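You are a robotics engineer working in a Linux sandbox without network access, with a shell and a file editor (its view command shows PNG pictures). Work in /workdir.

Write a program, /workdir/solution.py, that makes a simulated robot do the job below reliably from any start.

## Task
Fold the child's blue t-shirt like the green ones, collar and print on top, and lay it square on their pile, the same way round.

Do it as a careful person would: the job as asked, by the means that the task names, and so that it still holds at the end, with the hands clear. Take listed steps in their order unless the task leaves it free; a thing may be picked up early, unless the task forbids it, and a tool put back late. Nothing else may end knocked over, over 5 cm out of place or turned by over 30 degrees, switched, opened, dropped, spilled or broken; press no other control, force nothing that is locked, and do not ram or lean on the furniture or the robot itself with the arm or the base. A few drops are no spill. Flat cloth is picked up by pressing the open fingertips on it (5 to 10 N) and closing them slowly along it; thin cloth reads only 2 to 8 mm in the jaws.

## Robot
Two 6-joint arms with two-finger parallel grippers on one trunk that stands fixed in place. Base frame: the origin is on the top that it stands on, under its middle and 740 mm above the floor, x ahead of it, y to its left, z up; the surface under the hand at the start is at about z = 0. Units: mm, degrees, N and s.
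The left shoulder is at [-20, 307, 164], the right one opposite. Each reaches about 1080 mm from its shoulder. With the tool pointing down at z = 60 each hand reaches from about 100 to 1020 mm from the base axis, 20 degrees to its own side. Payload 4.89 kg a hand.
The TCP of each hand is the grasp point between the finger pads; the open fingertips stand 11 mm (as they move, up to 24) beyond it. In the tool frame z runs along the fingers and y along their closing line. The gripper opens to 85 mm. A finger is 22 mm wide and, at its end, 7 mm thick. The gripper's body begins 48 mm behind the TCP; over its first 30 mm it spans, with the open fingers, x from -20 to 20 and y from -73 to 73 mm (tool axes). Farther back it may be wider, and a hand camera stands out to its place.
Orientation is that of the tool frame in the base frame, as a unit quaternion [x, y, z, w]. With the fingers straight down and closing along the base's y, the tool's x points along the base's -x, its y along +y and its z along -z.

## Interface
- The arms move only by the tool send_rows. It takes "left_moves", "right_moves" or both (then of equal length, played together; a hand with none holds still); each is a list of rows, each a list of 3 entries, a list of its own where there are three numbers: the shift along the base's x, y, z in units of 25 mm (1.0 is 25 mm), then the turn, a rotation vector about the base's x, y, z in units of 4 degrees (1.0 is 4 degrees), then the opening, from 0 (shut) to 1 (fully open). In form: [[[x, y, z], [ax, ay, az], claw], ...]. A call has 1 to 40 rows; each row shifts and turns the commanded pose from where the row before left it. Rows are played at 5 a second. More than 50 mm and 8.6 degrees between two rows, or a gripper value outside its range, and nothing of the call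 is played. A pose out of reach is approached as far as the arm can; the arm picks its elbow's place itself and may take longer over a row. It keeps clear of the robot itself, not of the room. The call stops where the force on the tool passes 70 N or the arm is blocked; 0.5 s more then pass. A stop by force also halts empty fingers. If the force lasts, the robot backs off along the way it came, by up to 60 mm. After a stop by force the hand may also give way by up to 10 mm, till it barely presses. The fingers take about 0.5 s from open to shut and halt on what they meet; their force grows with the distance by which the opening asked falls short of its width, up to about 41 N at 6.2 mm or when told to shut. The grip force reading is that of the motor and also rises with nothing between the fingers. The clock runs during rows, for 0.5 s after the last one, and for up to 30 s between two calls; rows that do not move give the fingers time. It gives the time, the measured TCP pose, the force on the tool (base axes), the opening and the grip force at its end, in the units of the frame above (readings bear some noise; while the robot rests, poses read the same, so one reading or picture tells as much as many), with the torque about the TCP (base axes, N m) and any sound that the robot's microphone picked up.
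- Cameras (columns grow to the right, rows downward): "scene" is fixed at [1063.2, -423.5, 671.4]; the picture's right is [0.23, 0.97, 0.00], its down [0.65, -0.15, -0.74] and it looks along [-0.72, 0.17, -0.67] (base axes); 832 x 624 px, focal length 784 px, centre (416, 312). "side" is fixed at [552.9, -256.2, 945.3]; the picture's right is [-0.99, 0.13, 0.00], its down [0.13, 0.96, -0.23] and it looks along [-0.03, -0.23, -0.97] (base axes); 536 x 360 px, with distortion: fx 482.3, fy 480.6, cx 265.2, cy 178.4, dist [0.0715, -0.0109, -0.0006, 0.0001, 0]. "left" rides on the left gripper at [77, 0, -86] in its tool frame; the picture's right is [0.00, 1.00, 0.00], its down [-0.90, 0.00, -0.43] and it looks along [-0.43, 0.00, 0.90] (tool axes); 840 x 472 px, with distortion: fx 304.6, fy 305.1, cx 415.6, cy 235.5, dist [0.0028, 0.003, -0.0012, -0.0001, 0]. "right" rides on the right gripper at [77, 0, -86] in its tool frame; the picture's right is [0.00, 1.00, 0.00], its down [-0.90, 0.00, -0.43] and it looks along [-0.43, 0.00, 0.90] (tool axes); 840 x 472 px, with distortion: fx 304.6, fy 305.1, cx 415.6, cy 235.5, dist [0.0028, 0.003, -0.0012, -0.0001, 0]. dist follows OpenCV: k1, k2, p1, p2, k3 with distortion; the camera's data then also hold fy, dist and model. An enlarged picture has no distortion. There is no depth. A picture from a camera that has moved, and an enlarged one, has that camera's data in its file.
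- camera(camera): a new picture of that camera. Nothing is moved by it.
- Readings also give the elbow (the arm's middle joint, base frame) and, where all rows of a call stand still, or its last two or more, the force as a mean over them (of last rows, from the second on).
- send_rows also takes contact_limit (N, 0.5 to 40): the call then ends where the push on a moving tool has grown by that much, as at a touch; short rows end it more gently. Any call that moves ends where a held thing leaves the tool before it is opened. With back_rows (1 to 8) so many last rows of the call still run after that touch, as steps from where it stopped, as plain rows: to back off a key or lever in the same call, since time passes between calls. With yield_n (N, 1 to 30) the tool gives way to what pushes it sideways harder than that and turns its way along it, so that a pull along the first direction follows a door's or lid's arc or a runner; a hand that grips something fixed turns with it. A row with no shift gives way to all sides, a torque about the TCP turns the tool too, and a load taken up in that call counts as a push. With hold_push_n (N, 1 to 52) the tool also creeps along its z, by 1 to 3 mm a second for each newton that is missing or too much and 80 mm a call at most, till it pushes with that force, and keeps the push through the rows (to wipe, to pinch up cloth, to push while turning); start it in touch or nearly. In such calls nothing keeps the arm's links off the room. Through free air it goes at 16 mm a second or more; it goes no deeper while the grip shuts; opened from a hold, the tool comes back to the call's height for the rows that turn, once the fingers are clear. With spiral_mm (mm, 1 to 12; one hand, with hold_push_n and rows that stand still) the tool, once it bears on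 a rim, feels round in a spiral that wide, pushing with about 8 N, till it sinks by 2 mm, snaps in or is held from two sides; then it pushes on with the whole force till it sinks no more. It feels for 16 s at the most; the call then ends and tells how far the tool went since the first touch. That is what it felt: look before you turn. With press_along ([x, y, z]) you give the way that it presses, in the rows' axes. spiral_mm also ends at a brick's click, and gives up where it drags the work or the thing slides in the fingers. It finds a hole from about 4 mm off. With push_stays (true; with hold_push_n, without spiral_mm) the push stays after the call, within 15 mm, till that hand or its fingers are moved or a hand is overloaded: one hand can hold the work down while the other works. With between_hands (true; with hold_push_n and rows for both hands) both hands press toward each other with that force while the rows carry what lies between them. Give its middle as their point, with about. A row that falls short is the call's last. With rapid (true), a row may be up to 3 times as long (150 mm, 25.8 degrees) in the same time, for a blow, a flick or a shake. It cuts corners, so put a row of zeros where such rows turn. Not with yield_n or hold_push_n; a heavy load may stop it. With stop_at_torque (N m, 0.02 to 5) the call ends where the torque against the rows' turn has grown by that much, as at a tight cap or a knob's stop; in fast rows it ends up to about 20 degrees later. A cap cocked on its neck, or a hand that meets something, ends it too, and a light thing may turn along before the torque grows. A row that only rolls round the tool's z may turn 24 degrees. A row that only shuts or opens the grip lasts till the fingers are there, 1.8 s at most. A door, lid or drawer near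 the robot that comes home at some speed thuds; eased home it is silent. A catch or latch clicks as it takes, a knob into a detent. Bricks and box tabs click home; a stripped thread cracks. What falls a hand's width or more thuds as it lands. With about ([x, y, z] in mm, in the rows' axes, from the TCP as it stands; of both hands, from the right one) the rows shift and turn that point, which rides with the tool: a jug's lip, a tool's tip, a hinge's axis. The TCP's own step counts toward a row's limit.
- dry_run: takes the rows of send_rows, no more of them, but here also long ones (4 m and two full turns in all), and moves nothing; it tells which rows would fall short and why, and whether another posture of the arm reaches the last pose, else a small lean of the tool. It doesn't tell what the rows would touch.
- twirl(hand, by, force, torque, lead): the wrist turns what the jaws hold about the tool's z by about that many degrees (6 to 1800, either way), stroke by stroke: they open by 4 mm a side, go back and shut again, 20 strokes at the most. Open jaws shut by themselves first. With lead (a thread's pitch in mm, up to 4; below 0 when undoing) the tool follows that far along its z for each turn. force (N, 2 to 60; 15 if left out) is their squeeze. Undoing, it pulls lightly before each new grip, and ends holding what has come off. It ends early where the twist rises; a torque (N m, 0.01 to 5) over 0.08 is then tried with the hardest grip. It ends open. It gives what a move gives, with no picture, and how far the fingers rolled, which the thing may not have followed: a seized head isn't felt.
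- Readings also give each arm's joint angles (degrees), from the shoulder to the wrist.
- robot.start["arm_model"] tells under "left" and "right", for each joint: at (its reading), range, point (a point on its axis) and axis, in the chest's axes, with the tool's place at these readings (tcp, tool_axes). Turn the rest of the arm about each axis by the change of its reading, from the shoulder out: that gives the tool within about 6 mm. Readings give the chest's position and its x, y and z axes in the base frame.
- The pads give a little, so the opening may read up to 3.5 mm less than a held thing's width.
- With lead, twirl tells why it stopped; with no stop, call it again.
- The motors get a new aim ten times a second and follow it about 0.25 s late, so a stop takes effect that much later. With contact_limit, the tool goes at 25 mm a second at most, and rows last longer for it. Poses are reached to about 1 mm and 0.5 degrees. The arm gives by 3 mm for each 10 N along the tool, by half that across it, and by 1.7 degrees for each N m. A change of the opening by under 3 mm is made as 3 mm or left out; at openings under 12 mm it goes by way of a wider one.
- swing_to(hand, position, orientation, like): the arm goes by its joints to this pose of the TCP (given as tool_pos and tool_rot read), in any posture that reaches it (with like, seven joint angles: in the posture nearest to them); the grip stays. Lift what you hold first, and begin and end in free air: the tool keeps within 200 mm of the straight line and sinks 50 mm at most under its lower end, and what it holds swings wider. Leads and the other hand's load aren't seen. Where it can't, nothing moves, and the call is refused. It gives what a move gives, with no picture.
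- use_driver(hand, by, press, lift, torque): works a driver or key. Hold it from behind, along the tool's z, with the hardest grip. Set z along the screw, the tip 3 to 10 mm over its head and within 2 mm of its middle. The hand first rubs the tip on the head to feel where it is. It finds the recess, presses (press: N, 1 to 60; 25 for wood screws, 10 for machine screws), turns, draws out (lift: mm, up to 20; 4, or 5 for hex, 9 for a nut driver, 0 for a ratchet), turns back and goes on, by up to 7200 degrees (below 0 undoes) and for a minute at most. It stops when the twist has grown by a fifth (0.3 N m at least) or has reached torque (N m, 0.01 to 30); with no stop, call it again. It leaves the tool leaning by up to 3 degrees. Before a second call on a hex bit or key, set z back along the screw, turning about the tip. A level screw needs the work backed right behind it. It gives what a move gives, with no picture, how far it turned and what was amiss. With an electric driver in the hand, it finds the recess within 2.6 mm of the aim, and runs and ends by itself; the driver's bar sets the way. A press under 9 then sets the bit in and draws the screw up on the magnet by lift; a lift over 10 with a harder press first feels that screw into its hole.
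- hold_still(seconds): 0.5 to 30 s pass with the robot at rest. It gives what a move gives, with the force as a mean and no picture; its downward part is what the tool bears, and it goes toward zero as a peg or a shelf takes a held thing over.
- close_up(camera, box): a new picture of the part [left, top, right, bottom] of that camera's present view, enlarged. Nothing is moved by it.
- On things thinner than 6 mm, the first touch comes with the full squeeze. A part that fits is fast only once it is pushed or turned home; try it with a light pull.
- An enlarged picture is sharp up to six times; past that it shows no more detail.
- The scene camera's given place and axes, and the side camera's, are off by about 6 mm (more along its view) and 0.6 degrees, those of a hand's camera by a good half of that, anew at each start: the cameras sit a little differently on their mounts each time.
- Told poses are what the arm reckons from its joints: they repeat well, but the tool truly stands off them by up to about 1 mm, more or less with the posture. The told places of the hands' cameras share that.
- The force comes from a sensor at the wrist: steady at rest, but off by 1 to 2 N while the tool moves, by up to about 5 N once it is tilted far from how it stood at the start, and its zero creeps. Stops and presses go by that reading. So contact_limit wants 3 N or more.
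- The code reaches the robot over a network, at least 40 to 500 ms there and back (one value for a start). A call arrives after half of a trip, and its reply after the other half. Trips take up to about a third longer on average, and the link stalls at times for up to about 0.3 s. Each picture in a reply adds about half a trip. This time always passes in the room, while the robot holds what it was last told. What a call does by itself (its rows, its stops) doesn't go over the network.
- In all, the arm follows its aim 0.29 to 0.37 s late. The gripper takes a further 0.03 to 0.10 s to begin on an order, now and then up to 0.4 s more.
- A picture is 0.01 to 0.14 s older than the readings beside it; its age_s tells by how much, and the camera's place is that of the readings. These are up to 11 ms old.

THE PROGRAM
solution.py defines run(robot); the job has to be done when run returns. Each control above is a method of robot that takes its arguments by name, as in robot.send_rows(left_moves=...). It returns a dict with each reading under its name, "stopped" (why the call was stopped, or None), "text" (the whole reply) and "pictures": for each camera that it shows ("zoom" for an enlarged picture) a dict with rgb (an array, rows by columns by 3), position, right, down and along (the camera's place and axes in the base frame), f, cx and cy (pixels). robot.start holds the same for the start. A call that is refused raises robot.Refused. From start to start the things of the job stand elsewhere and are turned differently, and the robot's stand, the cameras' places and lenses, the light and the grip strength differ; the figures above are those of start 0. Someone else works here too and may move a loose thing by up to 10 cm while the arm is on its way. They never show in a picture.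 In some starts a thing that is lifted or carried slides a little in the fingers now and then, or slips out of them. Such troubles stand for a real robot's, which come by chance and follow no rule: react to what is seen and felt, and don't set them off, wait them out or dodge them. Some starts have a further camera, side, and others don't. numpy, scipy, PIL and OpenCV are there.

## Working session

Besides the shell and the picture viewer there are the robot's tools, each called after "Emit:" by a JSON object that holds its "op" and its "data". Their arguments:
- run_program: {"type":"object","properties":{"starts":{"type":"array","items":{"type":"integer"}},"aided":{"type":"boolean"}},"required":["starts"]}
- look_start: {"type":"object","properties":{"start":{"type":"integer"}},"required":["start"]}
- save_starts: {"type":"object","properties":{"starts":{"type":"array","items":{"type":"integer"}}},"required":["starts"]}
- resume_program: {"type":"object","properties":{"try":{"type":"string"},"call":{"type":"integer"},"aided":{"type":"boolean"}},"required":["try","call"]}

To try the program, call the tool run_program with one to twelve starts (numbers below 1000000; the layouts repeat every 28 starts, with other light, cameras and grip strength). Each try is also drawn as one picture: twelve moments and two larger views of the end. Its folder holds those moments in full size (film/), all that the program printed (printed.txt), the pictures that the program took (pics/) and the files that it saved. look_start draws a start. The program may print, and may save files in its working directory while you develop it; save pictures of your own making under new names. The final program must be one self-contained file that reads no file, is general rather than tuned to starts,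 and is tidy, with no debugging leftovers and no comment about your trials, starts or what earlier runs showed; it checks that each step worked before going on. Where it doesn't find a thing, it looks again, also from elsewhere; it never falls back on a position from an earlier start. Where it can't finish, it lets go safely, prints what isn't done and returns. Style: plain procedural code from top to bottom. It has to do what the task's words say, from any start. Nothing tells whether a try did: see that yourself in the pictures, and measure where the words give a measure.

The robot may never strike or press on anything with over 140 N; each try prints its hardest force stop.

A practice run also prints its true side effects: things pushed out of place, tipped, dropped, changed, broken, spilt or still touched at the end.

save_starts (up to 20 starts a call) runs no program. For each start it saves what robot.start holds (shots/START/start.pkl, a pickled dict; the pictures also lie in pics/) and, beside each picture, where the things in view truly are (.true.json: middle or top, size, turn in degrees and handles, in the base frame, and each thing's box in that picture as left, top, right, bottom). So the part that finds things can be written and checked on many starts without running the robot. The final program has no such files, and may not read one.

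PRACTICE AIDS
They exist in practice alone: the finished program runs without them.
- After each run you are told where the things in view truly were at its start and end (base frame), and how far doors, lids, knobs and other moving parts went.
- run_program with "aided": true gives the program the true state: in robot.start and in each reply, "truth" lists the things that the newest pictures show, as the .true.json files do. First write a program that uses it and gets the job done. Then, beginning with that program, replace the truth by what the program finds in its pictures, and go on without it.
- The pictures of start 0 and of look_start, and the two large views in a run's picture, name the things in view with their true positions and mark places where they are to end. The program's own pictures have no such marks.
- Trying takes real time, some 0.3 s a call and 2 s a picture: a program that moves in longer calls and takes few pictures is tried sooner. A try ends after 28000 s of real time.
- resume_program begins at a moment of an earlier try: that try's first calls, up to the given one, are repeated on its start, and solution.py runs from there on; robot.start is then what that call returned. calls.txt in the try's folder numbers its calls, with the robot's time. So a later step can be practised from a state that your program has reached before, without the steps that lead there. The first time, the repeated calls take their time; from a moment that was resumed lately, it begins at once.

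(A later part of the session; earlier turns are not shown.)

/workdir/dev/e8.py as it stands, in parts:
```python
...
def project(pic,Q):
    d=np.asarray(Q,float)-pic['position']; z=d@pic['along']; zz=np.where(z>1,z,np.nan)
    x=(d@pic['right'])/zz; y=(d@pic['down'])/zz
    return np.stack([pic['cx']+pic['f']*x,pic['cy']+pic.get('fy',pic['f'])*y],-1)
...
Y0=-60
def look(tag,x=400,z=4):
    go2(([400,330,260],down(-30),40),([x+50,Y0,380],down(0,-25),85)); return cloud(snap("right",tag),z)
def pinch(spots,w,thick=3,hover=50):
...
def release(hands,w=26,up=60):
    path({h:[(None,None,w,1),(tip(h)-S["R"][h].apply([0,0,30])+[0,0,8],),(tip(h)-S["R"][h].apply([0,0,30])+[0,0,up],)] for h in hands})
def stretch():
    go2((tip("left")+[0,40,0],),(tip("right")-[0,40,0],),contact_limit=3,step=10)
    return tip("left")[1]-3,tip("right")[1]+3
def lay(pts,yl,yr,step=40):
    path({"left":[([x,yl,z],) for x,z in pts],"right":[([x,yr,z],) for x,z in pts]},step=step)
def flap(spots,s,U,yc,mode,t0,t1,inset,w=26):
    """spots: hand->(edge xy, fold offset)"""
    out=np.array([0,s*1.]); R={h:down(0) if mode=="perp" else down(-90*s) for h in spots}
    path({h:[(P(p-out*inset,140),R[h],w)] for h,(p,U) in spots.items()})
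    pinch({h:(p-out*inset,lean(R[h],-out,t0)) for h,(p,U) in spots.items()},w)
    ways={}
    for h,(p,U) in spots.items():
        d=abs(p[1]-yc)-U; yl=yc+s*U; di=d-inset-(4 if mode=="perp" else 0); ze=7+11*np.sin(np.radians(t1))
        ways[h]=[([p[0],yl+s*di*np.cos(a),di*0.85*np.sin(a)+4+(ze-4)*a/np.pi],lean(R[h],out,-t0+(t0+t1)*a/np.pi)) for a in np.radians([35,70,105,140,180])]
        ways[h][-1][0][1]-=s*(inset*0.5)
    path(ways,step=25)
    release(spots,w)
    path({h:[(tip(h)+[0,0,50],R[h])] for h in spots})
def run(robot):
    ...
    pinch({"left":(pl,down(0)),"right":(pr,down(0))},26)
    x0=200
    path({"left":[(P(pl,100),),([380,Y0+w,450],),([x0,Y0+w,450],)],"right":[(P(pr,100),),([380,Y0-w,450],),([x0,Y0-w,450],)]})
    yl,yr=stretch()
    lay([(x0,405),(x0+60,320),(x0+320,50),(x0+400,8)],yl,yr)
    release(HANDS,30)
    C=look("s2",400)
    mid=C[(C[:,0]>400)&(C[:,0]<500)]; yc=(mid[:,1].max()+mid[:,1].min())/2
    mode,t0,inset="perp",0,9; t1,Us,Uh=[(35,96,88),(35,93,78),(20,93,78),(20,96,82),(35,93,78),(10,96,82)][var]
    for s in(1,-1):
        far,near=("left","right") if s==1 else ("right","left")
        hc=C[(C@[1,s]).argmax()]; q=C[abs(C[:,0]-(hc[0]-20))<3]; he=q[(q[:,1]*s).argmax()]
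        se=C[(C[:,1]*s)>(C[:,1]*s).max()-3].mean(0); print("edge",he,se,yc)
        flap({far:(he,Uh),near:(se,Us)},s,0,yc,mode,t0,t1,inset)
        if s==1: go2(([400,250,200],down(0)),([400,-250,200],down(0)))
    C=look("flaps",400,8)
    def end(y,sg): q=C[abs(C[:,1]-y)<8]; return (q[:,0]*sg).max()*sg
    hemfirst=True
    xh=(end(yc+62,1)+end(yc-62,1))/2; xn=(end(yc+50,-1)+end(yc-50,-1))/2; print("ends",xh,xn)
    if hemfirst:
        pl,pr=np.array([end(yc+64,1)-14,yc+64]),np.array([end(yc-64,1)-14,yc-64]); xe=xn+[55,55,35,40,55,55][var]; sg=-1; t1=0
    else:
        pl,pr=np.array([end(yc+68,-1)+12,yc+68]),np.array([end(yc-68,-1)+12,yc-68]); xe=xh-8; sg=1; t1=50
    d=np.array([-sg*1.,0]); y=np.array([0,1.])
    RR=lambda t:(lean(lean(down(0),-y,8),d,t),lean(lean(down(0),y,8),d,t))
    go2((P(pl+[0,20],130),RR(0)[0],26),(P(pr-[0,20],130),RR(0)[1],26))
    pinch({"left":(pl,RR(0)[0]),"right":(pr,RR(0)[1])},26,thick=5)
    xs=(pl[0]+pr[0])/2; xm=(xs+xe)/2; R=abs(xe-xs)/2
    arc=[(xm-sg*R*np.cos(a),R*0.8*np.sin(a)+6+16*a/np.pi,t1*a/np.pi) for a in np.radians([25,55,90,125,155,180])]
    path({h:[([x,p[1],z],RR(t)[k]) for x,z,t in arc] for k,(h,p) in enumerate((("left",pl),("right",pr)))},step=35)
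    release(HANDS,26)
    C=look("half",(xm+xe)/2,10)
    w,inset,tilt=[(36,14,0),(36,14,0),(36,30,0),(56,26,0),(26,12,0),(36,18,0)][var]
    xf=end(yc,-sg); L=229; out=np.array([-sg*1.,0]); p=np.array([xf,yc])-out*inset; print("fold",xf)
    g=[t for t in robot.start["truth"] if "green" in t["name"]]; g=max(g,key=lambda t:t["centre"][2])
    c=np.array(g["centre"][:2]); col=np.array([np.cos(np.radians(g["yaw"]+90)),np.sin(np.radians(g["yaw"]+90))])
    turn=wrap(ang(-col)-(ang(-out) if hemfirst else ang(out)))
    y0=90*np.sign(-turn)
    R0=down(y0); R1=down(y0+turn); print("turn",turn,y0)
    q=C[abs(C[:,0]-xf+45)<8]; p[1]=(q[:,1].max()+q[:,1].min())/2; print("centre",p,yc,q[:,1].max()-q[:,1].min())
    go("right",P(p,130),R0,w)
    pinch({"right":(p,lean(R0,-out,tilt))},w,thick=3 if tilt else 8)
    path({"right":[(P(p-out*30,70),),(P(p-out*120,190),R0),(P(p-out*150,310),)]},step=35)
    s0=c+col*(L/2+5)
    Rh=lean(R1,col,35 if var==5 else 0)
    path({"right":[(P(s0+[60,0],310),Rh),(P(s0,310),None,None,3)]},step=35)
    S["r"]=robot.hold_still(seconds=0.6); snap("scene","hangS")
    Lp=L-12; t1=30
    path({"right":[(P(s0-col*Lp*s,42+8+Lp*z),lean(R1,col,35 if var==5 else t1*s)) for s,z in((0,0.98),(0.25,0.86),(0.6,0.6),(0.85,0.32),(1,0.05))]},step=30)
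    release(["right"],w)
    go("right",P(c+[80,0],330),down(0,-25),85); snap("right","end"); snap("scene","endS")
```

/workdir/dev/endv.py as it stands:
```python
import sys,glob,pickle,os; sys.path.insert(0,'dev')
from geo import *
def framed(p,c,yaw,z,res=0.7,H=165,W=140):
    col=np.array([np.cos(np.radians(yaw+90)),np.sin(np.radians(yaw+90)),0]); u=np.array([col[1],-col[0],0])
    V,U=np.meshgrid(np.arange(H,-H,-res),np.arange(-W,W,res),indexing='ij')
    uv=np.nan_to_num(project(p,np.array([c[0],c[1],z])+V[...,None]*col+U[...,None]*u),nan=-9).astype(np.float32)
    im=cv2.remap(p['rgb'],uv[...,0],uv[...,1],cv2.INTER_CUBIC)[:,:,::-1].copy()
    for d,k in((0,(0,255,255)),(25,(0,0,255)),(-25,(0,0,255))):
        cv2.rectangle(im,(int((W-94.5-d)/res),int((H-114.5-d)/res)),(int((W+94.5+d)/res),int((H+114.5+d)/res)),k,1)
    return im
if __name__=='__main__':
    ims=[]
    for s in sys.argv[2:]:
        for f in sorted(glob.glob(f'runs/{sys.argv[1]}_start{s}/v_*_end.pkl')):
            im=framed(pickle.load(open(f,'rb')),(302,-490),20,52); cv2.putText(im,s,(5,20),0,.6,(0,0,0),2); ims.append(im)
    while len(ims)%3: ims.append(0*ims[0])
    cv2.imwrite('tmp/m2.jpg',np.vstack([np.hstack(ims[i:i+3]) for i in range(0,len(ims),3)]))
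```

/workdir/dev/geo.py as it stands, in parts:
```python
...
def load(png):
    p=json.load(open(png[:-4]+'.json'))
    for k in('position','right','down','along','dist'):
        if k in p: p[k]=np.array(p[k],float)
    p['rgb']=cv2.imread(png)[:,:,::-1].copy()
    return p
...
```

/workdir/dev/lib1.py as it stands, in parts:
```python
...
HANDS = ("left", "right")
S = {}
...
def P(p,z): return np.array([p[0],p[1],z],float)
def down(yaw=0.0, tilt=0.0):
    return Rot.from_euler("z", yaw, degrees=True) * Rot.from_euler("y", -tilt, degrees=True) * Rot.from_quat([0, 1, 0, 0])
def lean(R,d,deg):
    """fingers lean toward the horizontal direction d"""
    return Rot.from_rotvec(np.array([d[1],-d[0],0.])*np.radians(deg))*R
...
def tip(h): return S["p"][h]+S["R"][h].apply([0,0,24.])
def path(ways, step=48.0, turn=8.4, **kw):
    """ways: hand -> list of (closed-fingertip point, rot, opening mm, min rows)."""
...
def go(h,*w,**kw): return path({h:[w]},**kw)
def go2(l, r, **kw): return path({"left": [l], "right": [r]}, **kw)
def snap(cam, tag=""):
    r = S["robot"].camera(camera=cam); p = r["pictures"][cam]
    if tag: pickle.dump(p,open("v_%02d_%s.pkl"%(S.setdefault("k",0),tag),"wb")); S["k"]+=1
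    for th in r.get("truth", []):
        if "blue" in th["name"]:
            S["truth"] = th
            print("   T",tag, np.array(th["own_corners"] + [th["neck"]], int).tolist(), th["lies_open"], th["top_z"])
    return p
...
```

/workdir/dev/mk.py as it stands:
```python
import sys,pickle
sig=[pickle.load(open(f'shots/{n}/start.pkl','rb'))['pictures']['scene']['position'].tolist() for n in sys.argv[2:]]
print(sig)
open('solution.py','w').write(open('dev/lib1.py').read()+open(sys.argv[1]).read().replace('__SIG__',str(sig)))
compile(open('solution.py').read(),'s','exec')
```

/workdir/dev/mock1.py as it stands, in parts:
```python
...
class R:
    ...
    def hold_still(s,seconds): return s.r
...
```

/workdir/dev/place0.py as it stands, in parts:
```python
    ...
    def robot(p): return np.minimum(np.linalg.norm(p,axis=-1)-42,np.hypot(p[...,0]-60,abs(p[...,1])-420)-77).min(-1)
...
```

View /workdir/tmp/m.jpg

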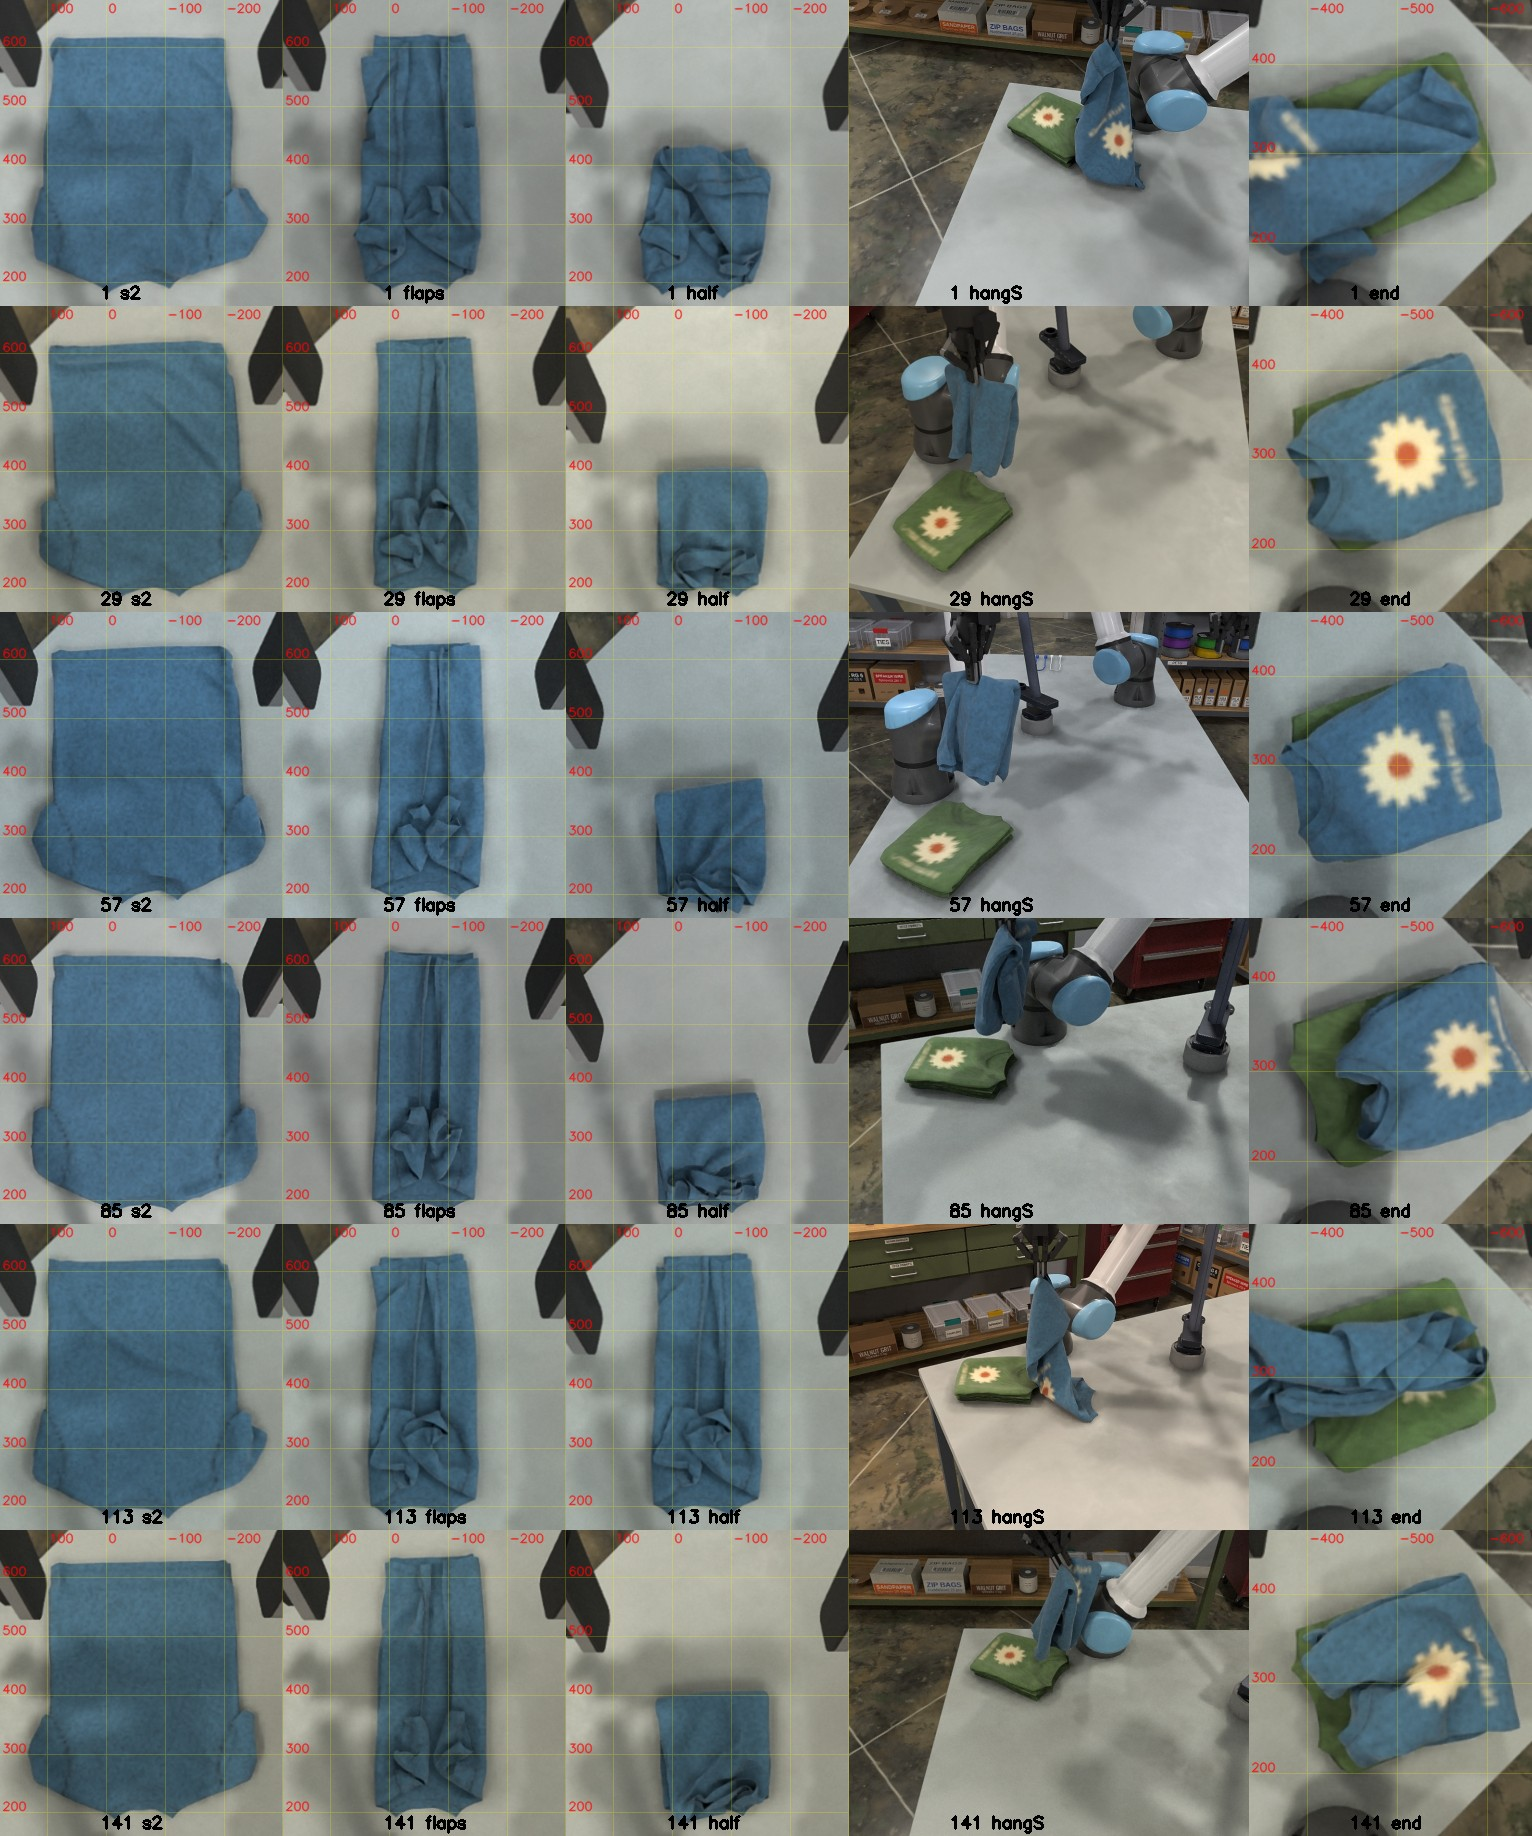

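```bash
cd /workdir; for s in 1 113 29; do echo $s; grep -A8 "^ends" runs/011_start$s/log.txt | cut -c1-130; done; for s in 29 57 85 141; do echo $s; grep -A13 "^centre" runs/011_start$s/log.txt | cut -c1-110; done; python dev/endv.py 011 29 57 85 141; python - <<'E'
import pickle,cv2,glob,numpy as np,sys
sys.path.insert(0,'dev'); from geo import project
from endv import framed
ims=[]
for s in (29,57,85,141):
    r=[]
    F=sorted(glob.glob(f'runs/011_start{s}/v_*.pkl'))
    for f,c in zip((F[-3],F[-1]),([260,-380,200],[302,-490,60])):
        p=pickle.load(open(f,'rb')); im=p['rgb'][:,:,::-1]
        u,v=project(p,c); R=170
        M=np.array([[200/R,0,200-u*200/R],[0,200/R,200-v*200/R]]); r.append(cv2.warpAffine(im,M,(400,400),flags=cv2.INTER_CUBIC))
    r.append(framed(pickle.load(open(F[-2],'rb')),(302,-490),20,52))
    ims.append(np.vstack(r))
cv2.imwrite('tmp/m.jpg',np.hstack(ims))
E
```

```text
1
ends 617.5 190.75
  t=87.8 real 4 l [603.2, 34.1, 152.8] w27.5 F[0.4, -0.2, -0.2] r [604.2, -142.2, 153.0] w25.6 F[-0.2, 0.0, -0.4] 
  t=89.3 real 5 l [603.2, 13.8, 31.4] w27.5 F[0.4, -0.2, -0.1] r [604.3, -121.9, 30.7] w25.6 F[0.1, 0.9, -0.3] 
  t=90.7 real 14 l [603.8, 14.4, 27.2] w24.0 F[-0.7, 1.0, 9.4] r [604.9, -122.0, 26.2] w25.9 F[-0.5, -0.5, 6.8] 
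  t=97.0 real 74 l [603.1, 14.5, 25.9] w0.0 F[0.3, -0.4, 5.2] r [604.8, -121.7, 26.3] w2.6 F[0.2, -0.2, 5.6] 
  t=101.6 real 45 l [244.4, 13.9, 43.8] w0.0 F[0.2, -0.8, -0.1] r [244.9, -121.3, 44.6] w2.6 F[0.6, 0.3, 0.1] 
  t=103.4 real 18 l [244.4, 17.9, 134.4] w25.9 F[0.2, -0.1, -0.6] r [245.0, -125.8, 133.6] w26.2 F[-0.1, 0.3, -1.2] 
  t=105.9 real 6 l [398.7, 330.1, 282.0] w40.0 F[0.5, -0.6, -0.1] r [394.2, -60.7, 400.4] w85.1 F[-0.3, -0.9, -0.9] 
   T half [[381, -142, 30], [241, -88, 31], [293, -41, 10], [276, 44, 23], [193, -34, 4]] 0.31 52.0
113
ends 625.0 192.25
  t=84.4 real 5 l [607.8, 26.5, 152.9] w26.3 F[0.0, -1.0, -0.7] r [613.5, -148.7, 153.6] w25.5 F[-0.2, -0.3, 0.6] 
  t=86.0 real 5 l [607.8, 6.6, 31.0] w26.3 F[-0.2, -0.9, 0.1] r [613.1, -128.0, 31.0] w25.5 F[-0.7, -0.4, 0.7] 
  t=87.9 real 20 l [608.5, 6.6, 27.7] w26.6 F[-0.2, -0.1, 6.4] r [613.0, -128.1, 26.5] w25.5 F[-1.4, -1.2, 6.6] 
  t=98.6 real 123 l [608.4, 6.7, 27.8] w2.2 F[-1.3, -2.1, 5.9] r [614.0, -127.7, 27.4] w7.0 F[-0.2, -0.5, 6.3] 
  t=99.9 real 14 l [581.8, 6.9, 103.1] w2.2 F[-0.8, -1.3, -1.1] r [583.6, -128.5, 103.3] w0.0 F[0.3, -0.4, -0.3] stopped in row 4 
   OFF left 339
   OFF right 341
  t=101.7 real 10 l [581.5, 11.5, 193.0] w26.3 F[-0.1, -0.4, -0.4] r [583.4, -132.7, 192.7] w25.9 F[0.1, 0.1, -0.7] 
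29
ends 622.75 193.0
  t=94.4 real 5 l [606.9, 21.2, 153.7] w25.5 F[-0.1, 0.2, -0.5] r [609.2, -155.9, 153.1] w25.5 F[-0.6, 0.5, -0.2] 
  t=97.2 real 14 l [606.4, 1.4, 31.8] w25.5 F[0.2, -0.2, 0.1] r [609.0, -135.6, 30.9] w25.5 F[0.1, -0.1, -0.5] 
  t=98.7 real 15 l [606.8, 0.6, 27.8] w26.0 F[-1.3, 1.3, 9.5] r [609.5, -135.6, 26.2] w26.0 F[-2.4, -0.3, 8.0] 
  t=105.2 real 69 l [607.3, 0.7, 27.7] w8.5 F[0.0, 0.5, 8.5] r [610.1, -135.2, 27.1] w8.8 F[0.4, 1.9, 8.3] 
  t=110.0 real 67 l [247.3, -0.5, 44.8] w3.2 F[0.5, 0.3, 1.3] r [247.2, -135.3, 45.3] w2.5 F[-0.3, 0.3, 0.0] 
  t=111.9 real 21 l [247.1, 3.9, 134.0] w26.0 F[-0.2, -0.3, -0.4] r [246.6, -139.8, 134.2] w26.5 F[-0.1, 0.4, -0.9] 
  t=115.4 real 9 l [398.6, 330.9, 282.7] w41.2 F[0.1, 0.0, 0.1] r [396.8, -61.0, 400.3] w84.8 F[-0.1, 0.7, -0.6] 
   T half [[207, -47, 10], [233, -86, 35], [329, -81, 16], [266, -1, 12], [202, -58, 2]] 0.25 46.0
29
centre [389. -68.] -68.0 183.0
  t=119.2 real 5 r [388.3, -68.5, 153.1] w36.5 F[0.0, 0.0, -0.2] 
  t=121.0 real 8 r [387.9, -68.5, 31.4] w36.5 F[0.2, 0.4, 1.3] 
  t=122.6 real 15 r [388.3, -68.5, 29.5] w36.8 F[-0.2, -0.2, 6.1] 
  t=129.5 real 107 r [388.2, -68.1, 30.7] w8.0 F[-0.4, 0.5, 3.6] 
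  t=132.8 real 46 r [238.4, -68.5, 333.9] w6.8 F[-0.1, 0.3, -1.5] 
  t=137.2 real 39 r [261.0, -377.7, 333.8] w6.5 F[0.3, -0.2, -1.2] 
   T hangS [[253, -398, 120], [292, -396, 132], [282, -390, 250], [213, -378, 163], [285, -374, 118]] 0.11 327
  t=143.0 real 40 r [339.3, -593.1, 81.4] w6.5 F[0.3, 0.4, 0.8] 
  t=145.0 real 17 r [344.4, -606.7, 167.5] w36.5 F[-0.2, 0.3, -0.1] 
  t=147.0 real 3 r [391.9, -489.6, 351.6] w85.2 F[-0.6, 0.5, -1.0] 
   T end [[264, -438, 46], [314, -450, 49], [335, -525, 61], [239, -467, 62], [301, -408, 44]] 0.24 94.0
   T endS [[264, -438, 46], [314, -450, 49], [335, -525, 61], [239, -467, 62], [301, -408, 44]] 0.24 94.0
57
centre [356.5 -63.5] -69.5 183.0
  t=122.8 real 5 r [356.8, -64.1, 153.7] w36.3 F[0.0, 0.2, 0.2] 
  t=124.6 real 8 r [356.4, -64.5, 32.2] w36.3 F[0.1, -0.7, 2.4] 
  t=126.2 real 16 r [356.6, -64.5, 30.9] w37.0 F[-0.1, -1.1, 4.9] 
  t=128.8 real 32 r [356.0, -64.0, 31.7] w3.6 F[-0.8, -0.3, 3.8] 
  t=132.1 real 46 r [205.4, -63.5, 334.3] w3.6 F[0.2, -0.4, -1.2] 
  t=136.6 real 52 r [260.5, -376.4, 333.8] w3.3 F[0.3, -0.2, -0.6] 
   T hangS [[258, -404, 120], [285, -393, 128], [280, -392, 251], [222, -398, 166], [264, -353, 98]] 0.1 327.0
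  t=142.9 real 51 r [338.5, -592.6, 81.4] w3.3 F[0.8, 0.6, 0.2] 
  t=144.9 real 18 r [343.9, -606.6, 167.8] w36.0 F[0.7, 0.1, -0.8] 
  t=146.9 real 3 r [391.0, -489.4, 351.8] w84.8 F[0.2, 0.4, -0.1] 
   T end [[271, -445, 43], [304, -440, 51], [334, -526, 47], [246, -474, 65], [276, -384, 43]] 0.25 90.0
   T endS [[271, -445, 43], [304, -440, 51], [334, -526, 47], [246, -474, 65], [276, -384, 43]] 0.25 90.0
85
centre [351.5 -62. ] -66.5 180.0
  t=126.9 real 5 r [350.6, -62.4, 153.8] w56.8 F[-0.6, 0.0, -0.3] 
  t=128.7 real 12 r [351.2, -62.1, 29.2] w57.3 F[0.4, 0.5, 2.7] 
  t=130.8 real 29 r [351.1, -61.6, 27.6] w56.4 F[-0.7, -0.2, 5.4] 
  t=133.2 real 37 r [351.5, -62.0, 33.1] w9.9 F[-1.2, 0.8, 7.0] 
  t=136.6 real 50 r [200.6, -63.5, 334.0] w9.7 F[0.2, 0.2, -1.6] 
  t=141.8 real 68 r [259.7, -380.0, 334.5] w8.5 F[0.2, 0.8, -1.2] 
   T hangS [[255, -408, 129], [289, -387, 141], [304, -374, 274], [209, -404, 252], [258, -407, 156]] 0.11 342
  t=147.9 real 62 r [338.5, -595.0, 82.1] w8.5 F[0.0, 0.0, 2.6] 
  t=150.1 real 28 r [343.2, -608.7, 168.1] w55.9 F[0.1, 1.0, 1.2] 
  t=152.1 real 12 r [390.2, -492.1, 352.4] w85.1 F[-0.6, 0.1, 0.2] 
   T end [[265, -462, 49], [329, -464, 49], [375, -549, 54], [264, -579, 51], [281, -476, 45]] 0.22 82.0
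   T endS [[265, -462, 49], [329, -464, 49], [375, -549, 54], [264, -579, 51], [281, -476, 45]] 0.22 82.0
141
centre [385.   -68.75] -63.5 184.5
  t=114.2 real 3 r [384.7, -69.4, 153.3] w36.4 F[0.1, 0.2, 0.1] 
  t=115.8 real 6 r [384.6, -69.5, 31.0] w36.4 F[0.4, 0.4, 1.0] 
  t=117.3 real 14 r [384.7, -69.5, 28.5] w36.4 F[0.0, -0.4, 2.1] 
  t=118.7 real 16 r [385.2, -69.4, 27.2] w36.7 F[-0.3, -1.1, 6.9] 
  t=125.3 real 96 r [384.4, -69.0, 28.5] w8.4 F[-0.2, 0.2, 6.2] 
  t=128.6 real 40 r [234.4, -69.5, 333.7] w6.7 F[0.3, 0.3, -0.8] 
  t=132.9 real 39 r [265.0, -390.7, 329.5] w6.4 F[-0.1, -0.3, -0.7] 
   T hangS [[279, -431, 123], [316, -383, 109], [303, -373, 213], [229, -389, 198], [280, -425, 144]] 0.11 327
  t=138.2 real 39 r [339.3, -594.2, 80.3] w6.7 F[-0.3, -0.1, 0.8] 
  t=140.1 real 17 r [345.3, -610.2, 165.0] w35.6 F[0.2, -0.4, 0.5] 
  t=142.1 real 8 r [391.0, -489.4, 351.6] w85.1 F[-0.3, -0.5, -0.2] 
   T end [[274, -462, 43], [350, -396, 62], [350, -479, 56], [248, -521, 57], [292, -441, 44]] 0.23 103.0
   T endS [[274, -462, 43], [350, -396, 62], [350, -479, 56], [248, -521, 57], [292, -441, 44]] 0.23 103.0
```

View /workdir/tmp/m.jpg

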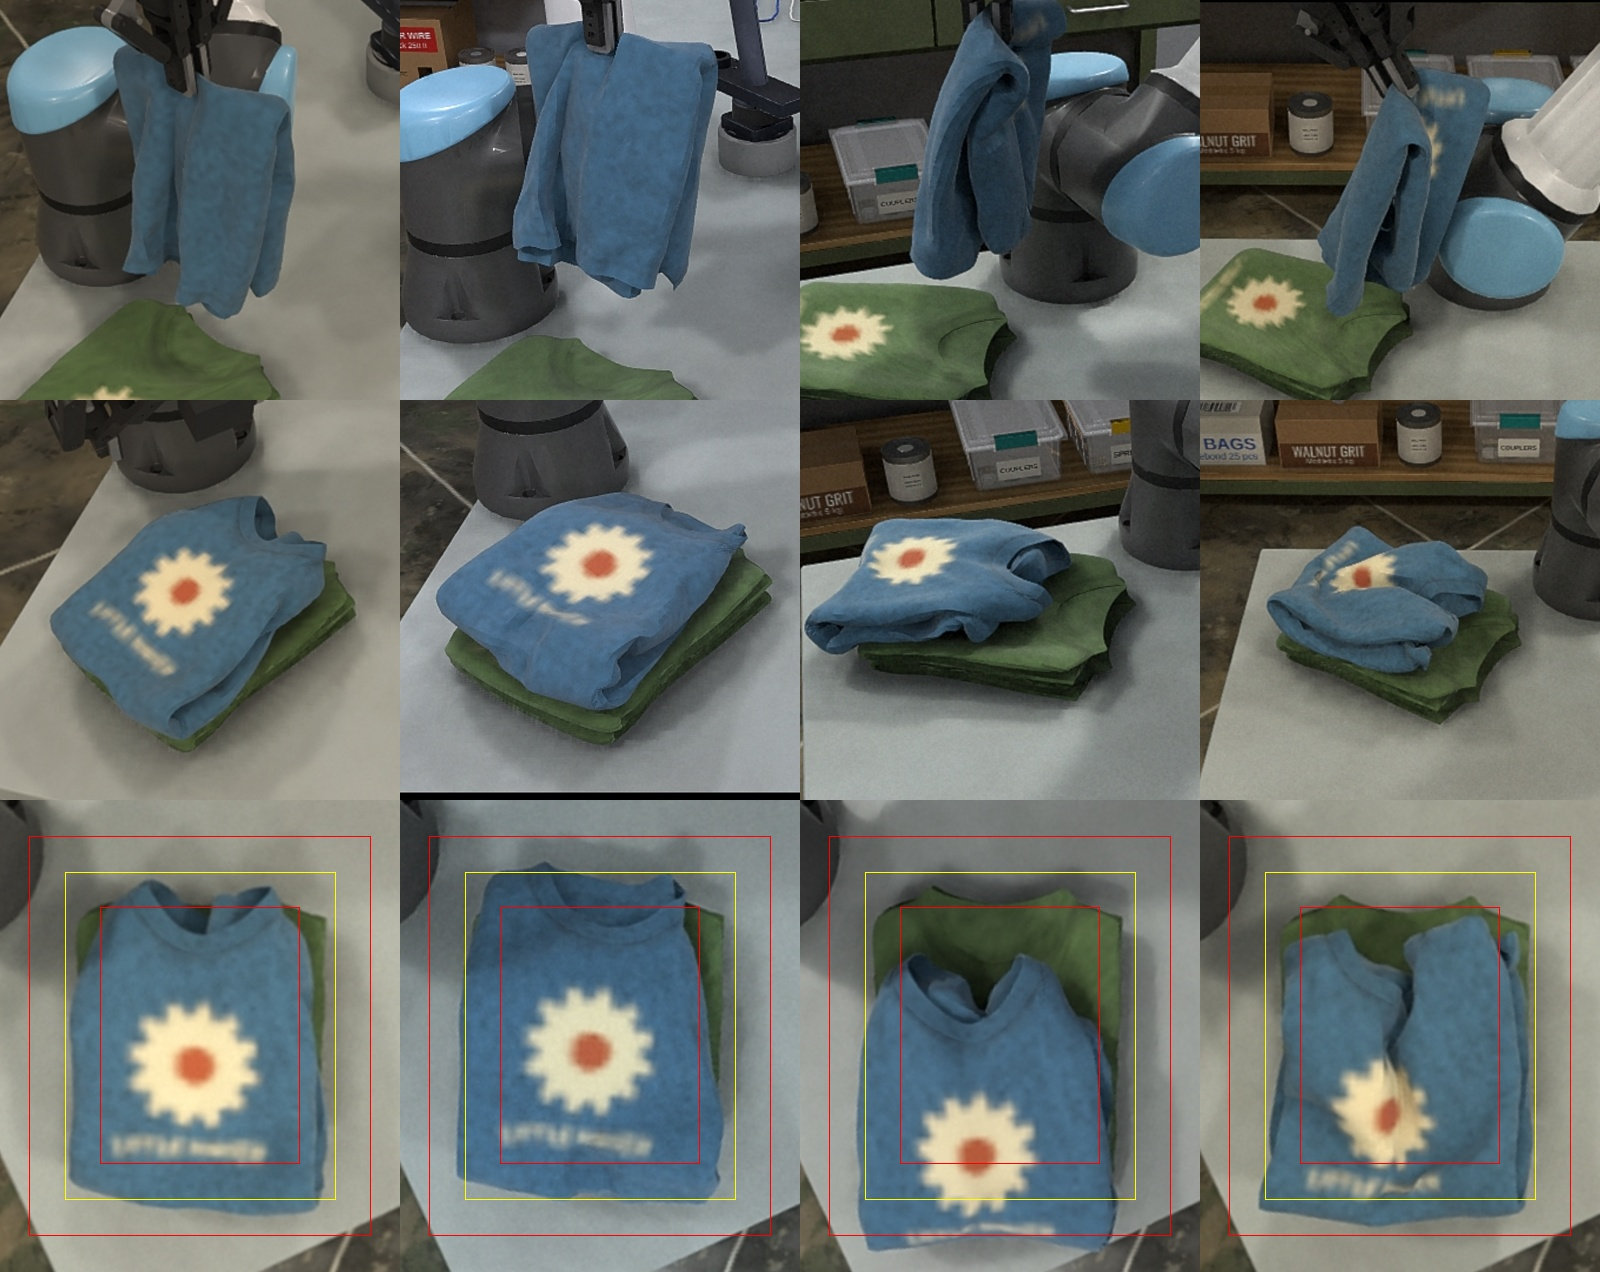

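```bash
cd /workdir; python - <<'E'
s=open('dev/e8.py').read()
a=s.index('    x0=200\n'); b=s.index('    mid=C[')
s=s[:a]+'''    x0=200
    if var in(0,4,5):
        path({"left":[(P(pl,100),),([380,Y0+w,450],),([x0,Y0+w,450],)],"right":[(P(pr,100),),([380,Y0-w,450],),([x0,Y0-w,450],)]})
        yl,yr=stretch()
        if var==4:
            path({h:[(tip(h)+[0,0,dz],) for dz in(90,-30,90,-30,0)] for h in HANDS},step=140,rapid=True)
            S["r"]=robot.hold_still(seconds=0.5); snap("left","hangL")
        lay([(x0,405),(x0+60,320),(x0+320,50),(x0+400,8)],yl,yr)
    else:
        H,xo={1:(345,200),2:(300,150),3:(385,230)}[var]
        path({"left":[(P(pl,60),),([420,Y0+w,200],),([320,Y0+w,H-20],)],"right":[(P(pr,60),),([420,Y0-w,200],),([320,Y0-w,H-20],)]})
        yl,yr=stretch()
        lay([(240,H),(xo,H-10),(300,H-25),(470,165),(560,50),(600,8)],yl,yr)
    release(HANDS,30)
    C=look("s2",400); un=var in(0,5)
    if un:
        ins,pts=(9,[(5,40),(15,75),(40,48),(65,14)]) if var==0 else (45,[(5,45),(25,95),(45,55),(60,16)])
        sp={h:C[(C[:,1]*s)>(C[:,1]*s).max()-3].mean(0)-[0,s*ins] for h,s in(("left",1),("right",-1))}
        path({h:[(P(p,140),down(0),26)] for h,p in sp.items()})
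        pinch({h:(p,down(0)) for h,p in sp.items()},26)
        path({h:[(P(sp[h]-[0,s*d],z),) for d,z in pts] for h,s in(("left",1),("right",-1))},step=20)
        release(HANDS,26)
        C=look("untuck",400)
'''+s[b:]
s=s.replace("t1,Us,Uh=[(35,96,88),(35,93,78),(20,93,78),(20,96,82),(35,93,78),(10,96,82)][var]","t1,Us,Uh=15,99,80")
s=s.replace('flap({far:(he,Uh),near:(se,Us)},s,0,yc,mode,t0,t1,inset)','flap({far:(he,Uh,0),near:(se,Us,210 if un else 0)},s,0,yc,mode,t0,t1,inset)')
s=s.replace("for h,(p,U) in spots.items()","for h,(p,U,D) in spots.items()").replace("d=abs(p[1]-yc)-U;","d=max(D,abs(p[1]-yc))-U;")
a=s.index('    if hemfirst:\n'); b=s.index('    xs=(pl[0]')
s=s[:a]+'''    w2,cin,ct=[(30,35,0),(30,45,0),(36,30,-20),(24,35,0),(40,45,0),(30,35,-10)][var]
    perp=var not in(1,4); hi,hw=(11,30) if perp else (18,38)
    q=C[abs(C[:,0]-xh+40)<8]; yh=(q[:,1].max()+q[:,1].min())/2
    pl,pr=np.array([end(yh+58,1)-hi,yh+60]),np.array([end(yh-58,1)-hi,yh-60]); xe=xn+110-2*cin; sg=-1; t1=0
    y=np.array([0,1.])
    RR=lambda t:(lean(down(-90 if perp else 0),-y,10),lean(down(90 if perp else 0),y,10))
    go2((P(pl+[0,20],130),RR(0)[0],hw),(P(pr-[0,20],130),RR(0)[1],hw))
    pinch({"left":(pl,RR(0)[0]),"right":(pr,RR(0)[1])},hw,thick=3)
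'''+s[b:]
s=s.replace("w,inset,tilt=[(36,14,0),(36,14,0),(36,30,0),(56,26,0),(26,12,0),(36,18,0)][var]","w,inset,tilt=w2,cin,0")
s=s.replace("Rh=lean(R1,col,35 if var==5 else 0)","Rh=lean(R1,col,ct)").replace("lean(R1,col,35 if var==5 else t1*s))","lean(R1,col,ct+(t1-ct)*s))")
s+='''    if var in(0,5):
        for d in(55,10):
            go("right",P(c+col*d,130),R1*Rot.from_euler("z",-90,degrees=True),70); go("right",P(c+col*d,55))
            path({"right":[(None,None,None,4)]},hold_push_n=20); go("right",P(c+col*d,130))
        go("right",P(c+[80,0],330),down(0,-25),85); snap("right","end")
'''
open('dev/e9.py','w').write(s)
E
python dev/mk.py dev/e9.py 1 29 57 85 113 141;  python dev/mock1.py 1 29 57 85 113 141
```

```text
[[751.9, 155.2, 745.3], [846.2, -581.4, 770.8], [885.8, -762.7, 569.1], [896.4, 24.1, 574.9], [1162.9, -63.9, 659.4], [840.2, 144.2, 705.4]]
1 126.20000000000006
29 97.20000000000003
57 98.80000000000003
85 98.20000000000003
113 99.60000000000004
141 126.60000000000005
```

```bash
cd /workdir; sed -i 's/xe=xn+110-2\*cin/xe=xn+98-2*cin/' dev/e9.py; python dev/mk.py dev/e9.py 1 29 57 85 113 141;  python dev/mock1.py 1 29
```

```text
[[751.9, 155.2, 745.3], [846.2, -581.4, 770.8], [885.8, -762.7, 569.1], [896.4, 24.1, 574.9], [1162.9, -63.9, 659.4], [840.2, 144.2, 705.4]]
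1 126.40000000000006
29 97.40000000000003
```

Emit:
{"op": "run_program", "data": {"starts": [1,29,57,85,113,141], "aided": true}}

```text
start 1: the program ran to its end; ended at 171 s after 76 calls; force stops 0; side effects: child tee is still touched; picture: runs/012_start1/film.png
truly, at the start (base frame, mm): blue t-shirt middle [541.0, -264.0, 21.0], its own corners (two of the hem, then the upper outer ends) [[501.0, -276.0, 3.0], [501.0, -301.0, 2.0], [597.0, -342.0, 1.0], [406.0, -237.0, 2.0]], the middle of its top edge [517.0, -220.0, 1.0], 29% lying open; folded green t-shirt middle [302.0, -490.0, 31.0], turned 20.0 degrees; folded green t-shirt middle [293.0, -487.0, 10.0], turned 17.0 degrees
truly, at the end (base frame, mm): blue t-shirt middle [281.0, -439.0, 56.0], its own corners (two of the hem, then the upper outer ends) [[282.0, -445.0, 50.0], [322.0, -425.0, 43.0], [304.0, -390.0, 52.0], [205.0, -398.0, 8.0]], the middle of its top edge [257.0, -333.0, 14.0], 28% lying open; folded green t-shirt middle [302.0, -490.0, 31.0], turned 20.0 degrees; folded green t-shirt middle [293.0, -487.0, 10.0], turned 17.0 degrees

start 29: the program ran to its end; ended at 150 s after 58 calls; force stops 0; side effects: none; picture: runs/012_start29/film.png
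truly, at the start (base frame, mm): blue t-shirt middle [541.0, -264.0, 21.0], its own corners (two of the hem, then the upper outer ends) [[501.0, -276.0, 3.0], [501.0, -301.0, 2.0], [597.0, -342.0, 1.0], [406.0, -237.0, 2.0]], the middle of its top edge [517.0, -220.0, 1.0], 29% lying open; folded green t-shirt middle [302.0, -490.0, 31.0], turned 20.0 degrees; folded green t-shirt middle [293.0, -487.0, 10.0], turned 17.0 degrees
truly, at the end (base frame, mm): blue t-shirt middle [305.0, -481.0, 59.0], its own corners (two of the hem, then the upper outer ends) [[247.0, -420.0, 44.0], [323.0, -433.0, 43.0], [305.0, -552.0, 70.0], [199.0, -375.0, 1.0]], the middle of its top edge [308.0, -379.0, 55.0], 29% lying open; folded green t-shirt middle [302.0, -490.0, 31.0], turned 20.0 degrees; folded green t-shirt middle [293.0, -487.0, 10.0], turned 17.0 degrees

start 57: the program ran to its end; ended at 142 s after 58 calls; force stops 0; side effects: none; picture: runs/012_start57/film.png
truly, at the start (base frame, mm): blue t-shirt middle [541.0, -264.0, 21.0], its own corners (two of the hem, then the upper outer ends) [[501.0, -276.0, 3.0], [501.0, -301.0, 2.0], [597.0, -342.0, 1.0], [406.0, -237.0, 2.0]], the middle of its top edge [517.0, -220.0, 1.0], 29% lying open; folded green t-shirt middle [302.0, -490.0, 31.0], turned 20.0 degrees; folded green t-shirt middle [293.0, -487.0, 10.0], turned 17.0 degrees
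truly, at the end (base frame, mm): blue t-shirt middle [306.0, -520.0, 65.0], its own corners (two of the hem, then the upper outer ends) [[264.0, -462.0, 56.0], [292.0, -451.0, 50.0], [264.0, -530.0, 72.0], [349.0, -490.0, 81.0]], the middle of its top edge [257.0, -396.0, 46.0], 23% lying open; folded green t-shirt middle [302.0, -490.0, 31.0], turned 20.0 degrees; folded green t-shirt middle [293.0, -487.0, 10.0], turned 17.0 degrees

start 85: the program ran to its end; ended at 154 s after 58 calls; force stops 0; side effects: none; picture: runs/012_start85/film.png
truly, at the start (base frame, mm): blue t-shirt middle [541.0, -264.0, 21.0], its own corners (two of the hem, then the upper outer ends) [[501.0, -276.0, 3.0], [501.0, -301.0, 2.0], [597.0, -342.0, 1.0], [406.0, -237.0, 2.0]], the middle of its top edge [517.0, -220.0, 1.0], 29% lying open; folded green t-shirt middle [302.0, -490.0, 31.0], turned 20.0 degrees; folded green t-shirt middle [293.0, -487.0, 10.0], turned 17.0 degrees
truly, at the end (base frame, mm): blue t-shirt middle [300.0, -422.0, 56.0], its own corners (two of the hem, then the upper outer ends) [[241.0, -399.0, 45.0], [267.0, -450.0, 43.0], [357.0, -402.0, 43.0], [182.0, -378.0, 1.0]], the middle of its top edge [325.0, -331.0, 7.0], 28% lying open; folded green t-shirt middle [302.0, -490.0, 31.0], turned 20.0 degrees; folded green t-shirt middle [293.0, -487.0, 10.0], turned 17.0 degrees

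start 113: the program ran to its end; ended at 131 s after 61 calls; force stops 0; side effects: none; picture: runs/012_start113/film.png
truly, at the start (base frame, mm): blue t-shirt middle [541.0, -264.0, 21.0], its own corners (two of the hem, then the upper outer ends) [[501.0, -276.0, 3.0], [501.0, -301.0, 2.0], [597.0, -342.0, 1.0], [406.0, -237.0, 2.0]], the middle of its top edge [517.0, -220.0, 1.0], 29% lying open; folded green t-shirt middle [302.0, -490.0, 31.0], turned 20.0 degrees; folded green t-shirt middle [293.0, -487.0, 10.0], turned 17.0 degrees
truly, at the end (base frame, mm): blue t-shirt middle [320.0, -559.0, 56.0], its own corners (two of the hem, then the upper outer ends) [[251.0, -482.0, 45.0], [323.0, -439.0, 44.0], [383.0, -553.0, 54.0], [271.0, -599.0, 57.0]], the middle of its top edge [277.0, -484.0, 57.0], 23% lying open; folded green t-shirt middle [302.0, -490.0, 31.0], turned 20.0 degrees; folded green t-shirt middle [293.0, -487.0, 10.0], turned 17.0 degrees

start 141: the program ran to its end; ended at 178 s after 81 calls; force stops 0; side effects: none; picture: runs/012_start141/film.png
truly, at the start (base frame, mm): blue t-shirt middle [541.0, -264.0, 21.0], its own corners (two of the hem, then the upper outer ends) [[501.0, -276.0, 3.0], [501.0, -301.0, 2.0], [597.0, -342.0, 1.0], [406.0, -237.0, 2.0]], the middle of its top edge [517.0, -220.0, 1.0], 29% lying open; folded green t-shirt middle [302.0, -490.0, 31.0], turned 20.0 degrees; folded green t-shirt middle [293.0, -487.0, 10.0], turned 17.0 degrees
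truly, at the end (base frame, mm): blue t-shirt middle [276.0, -417.0, 49.0], its own corners (two of the hem, then the upper outer ends) [[277.0, -512.0, 51.0], [331.0, -420.0, 43.0], [322.0, -277.0, 7.0], [188.0, -348.0, 20.0]], the middle of its top edge [200.0, -357.0, 2.0], 30% lying open; folded green t-shirt middle [302.0, -490.0, 31.0], turned 20.0 degrees; folded green t-shirt middle [293.0, -487.0, 10.0], turned 17.0 degrees
```

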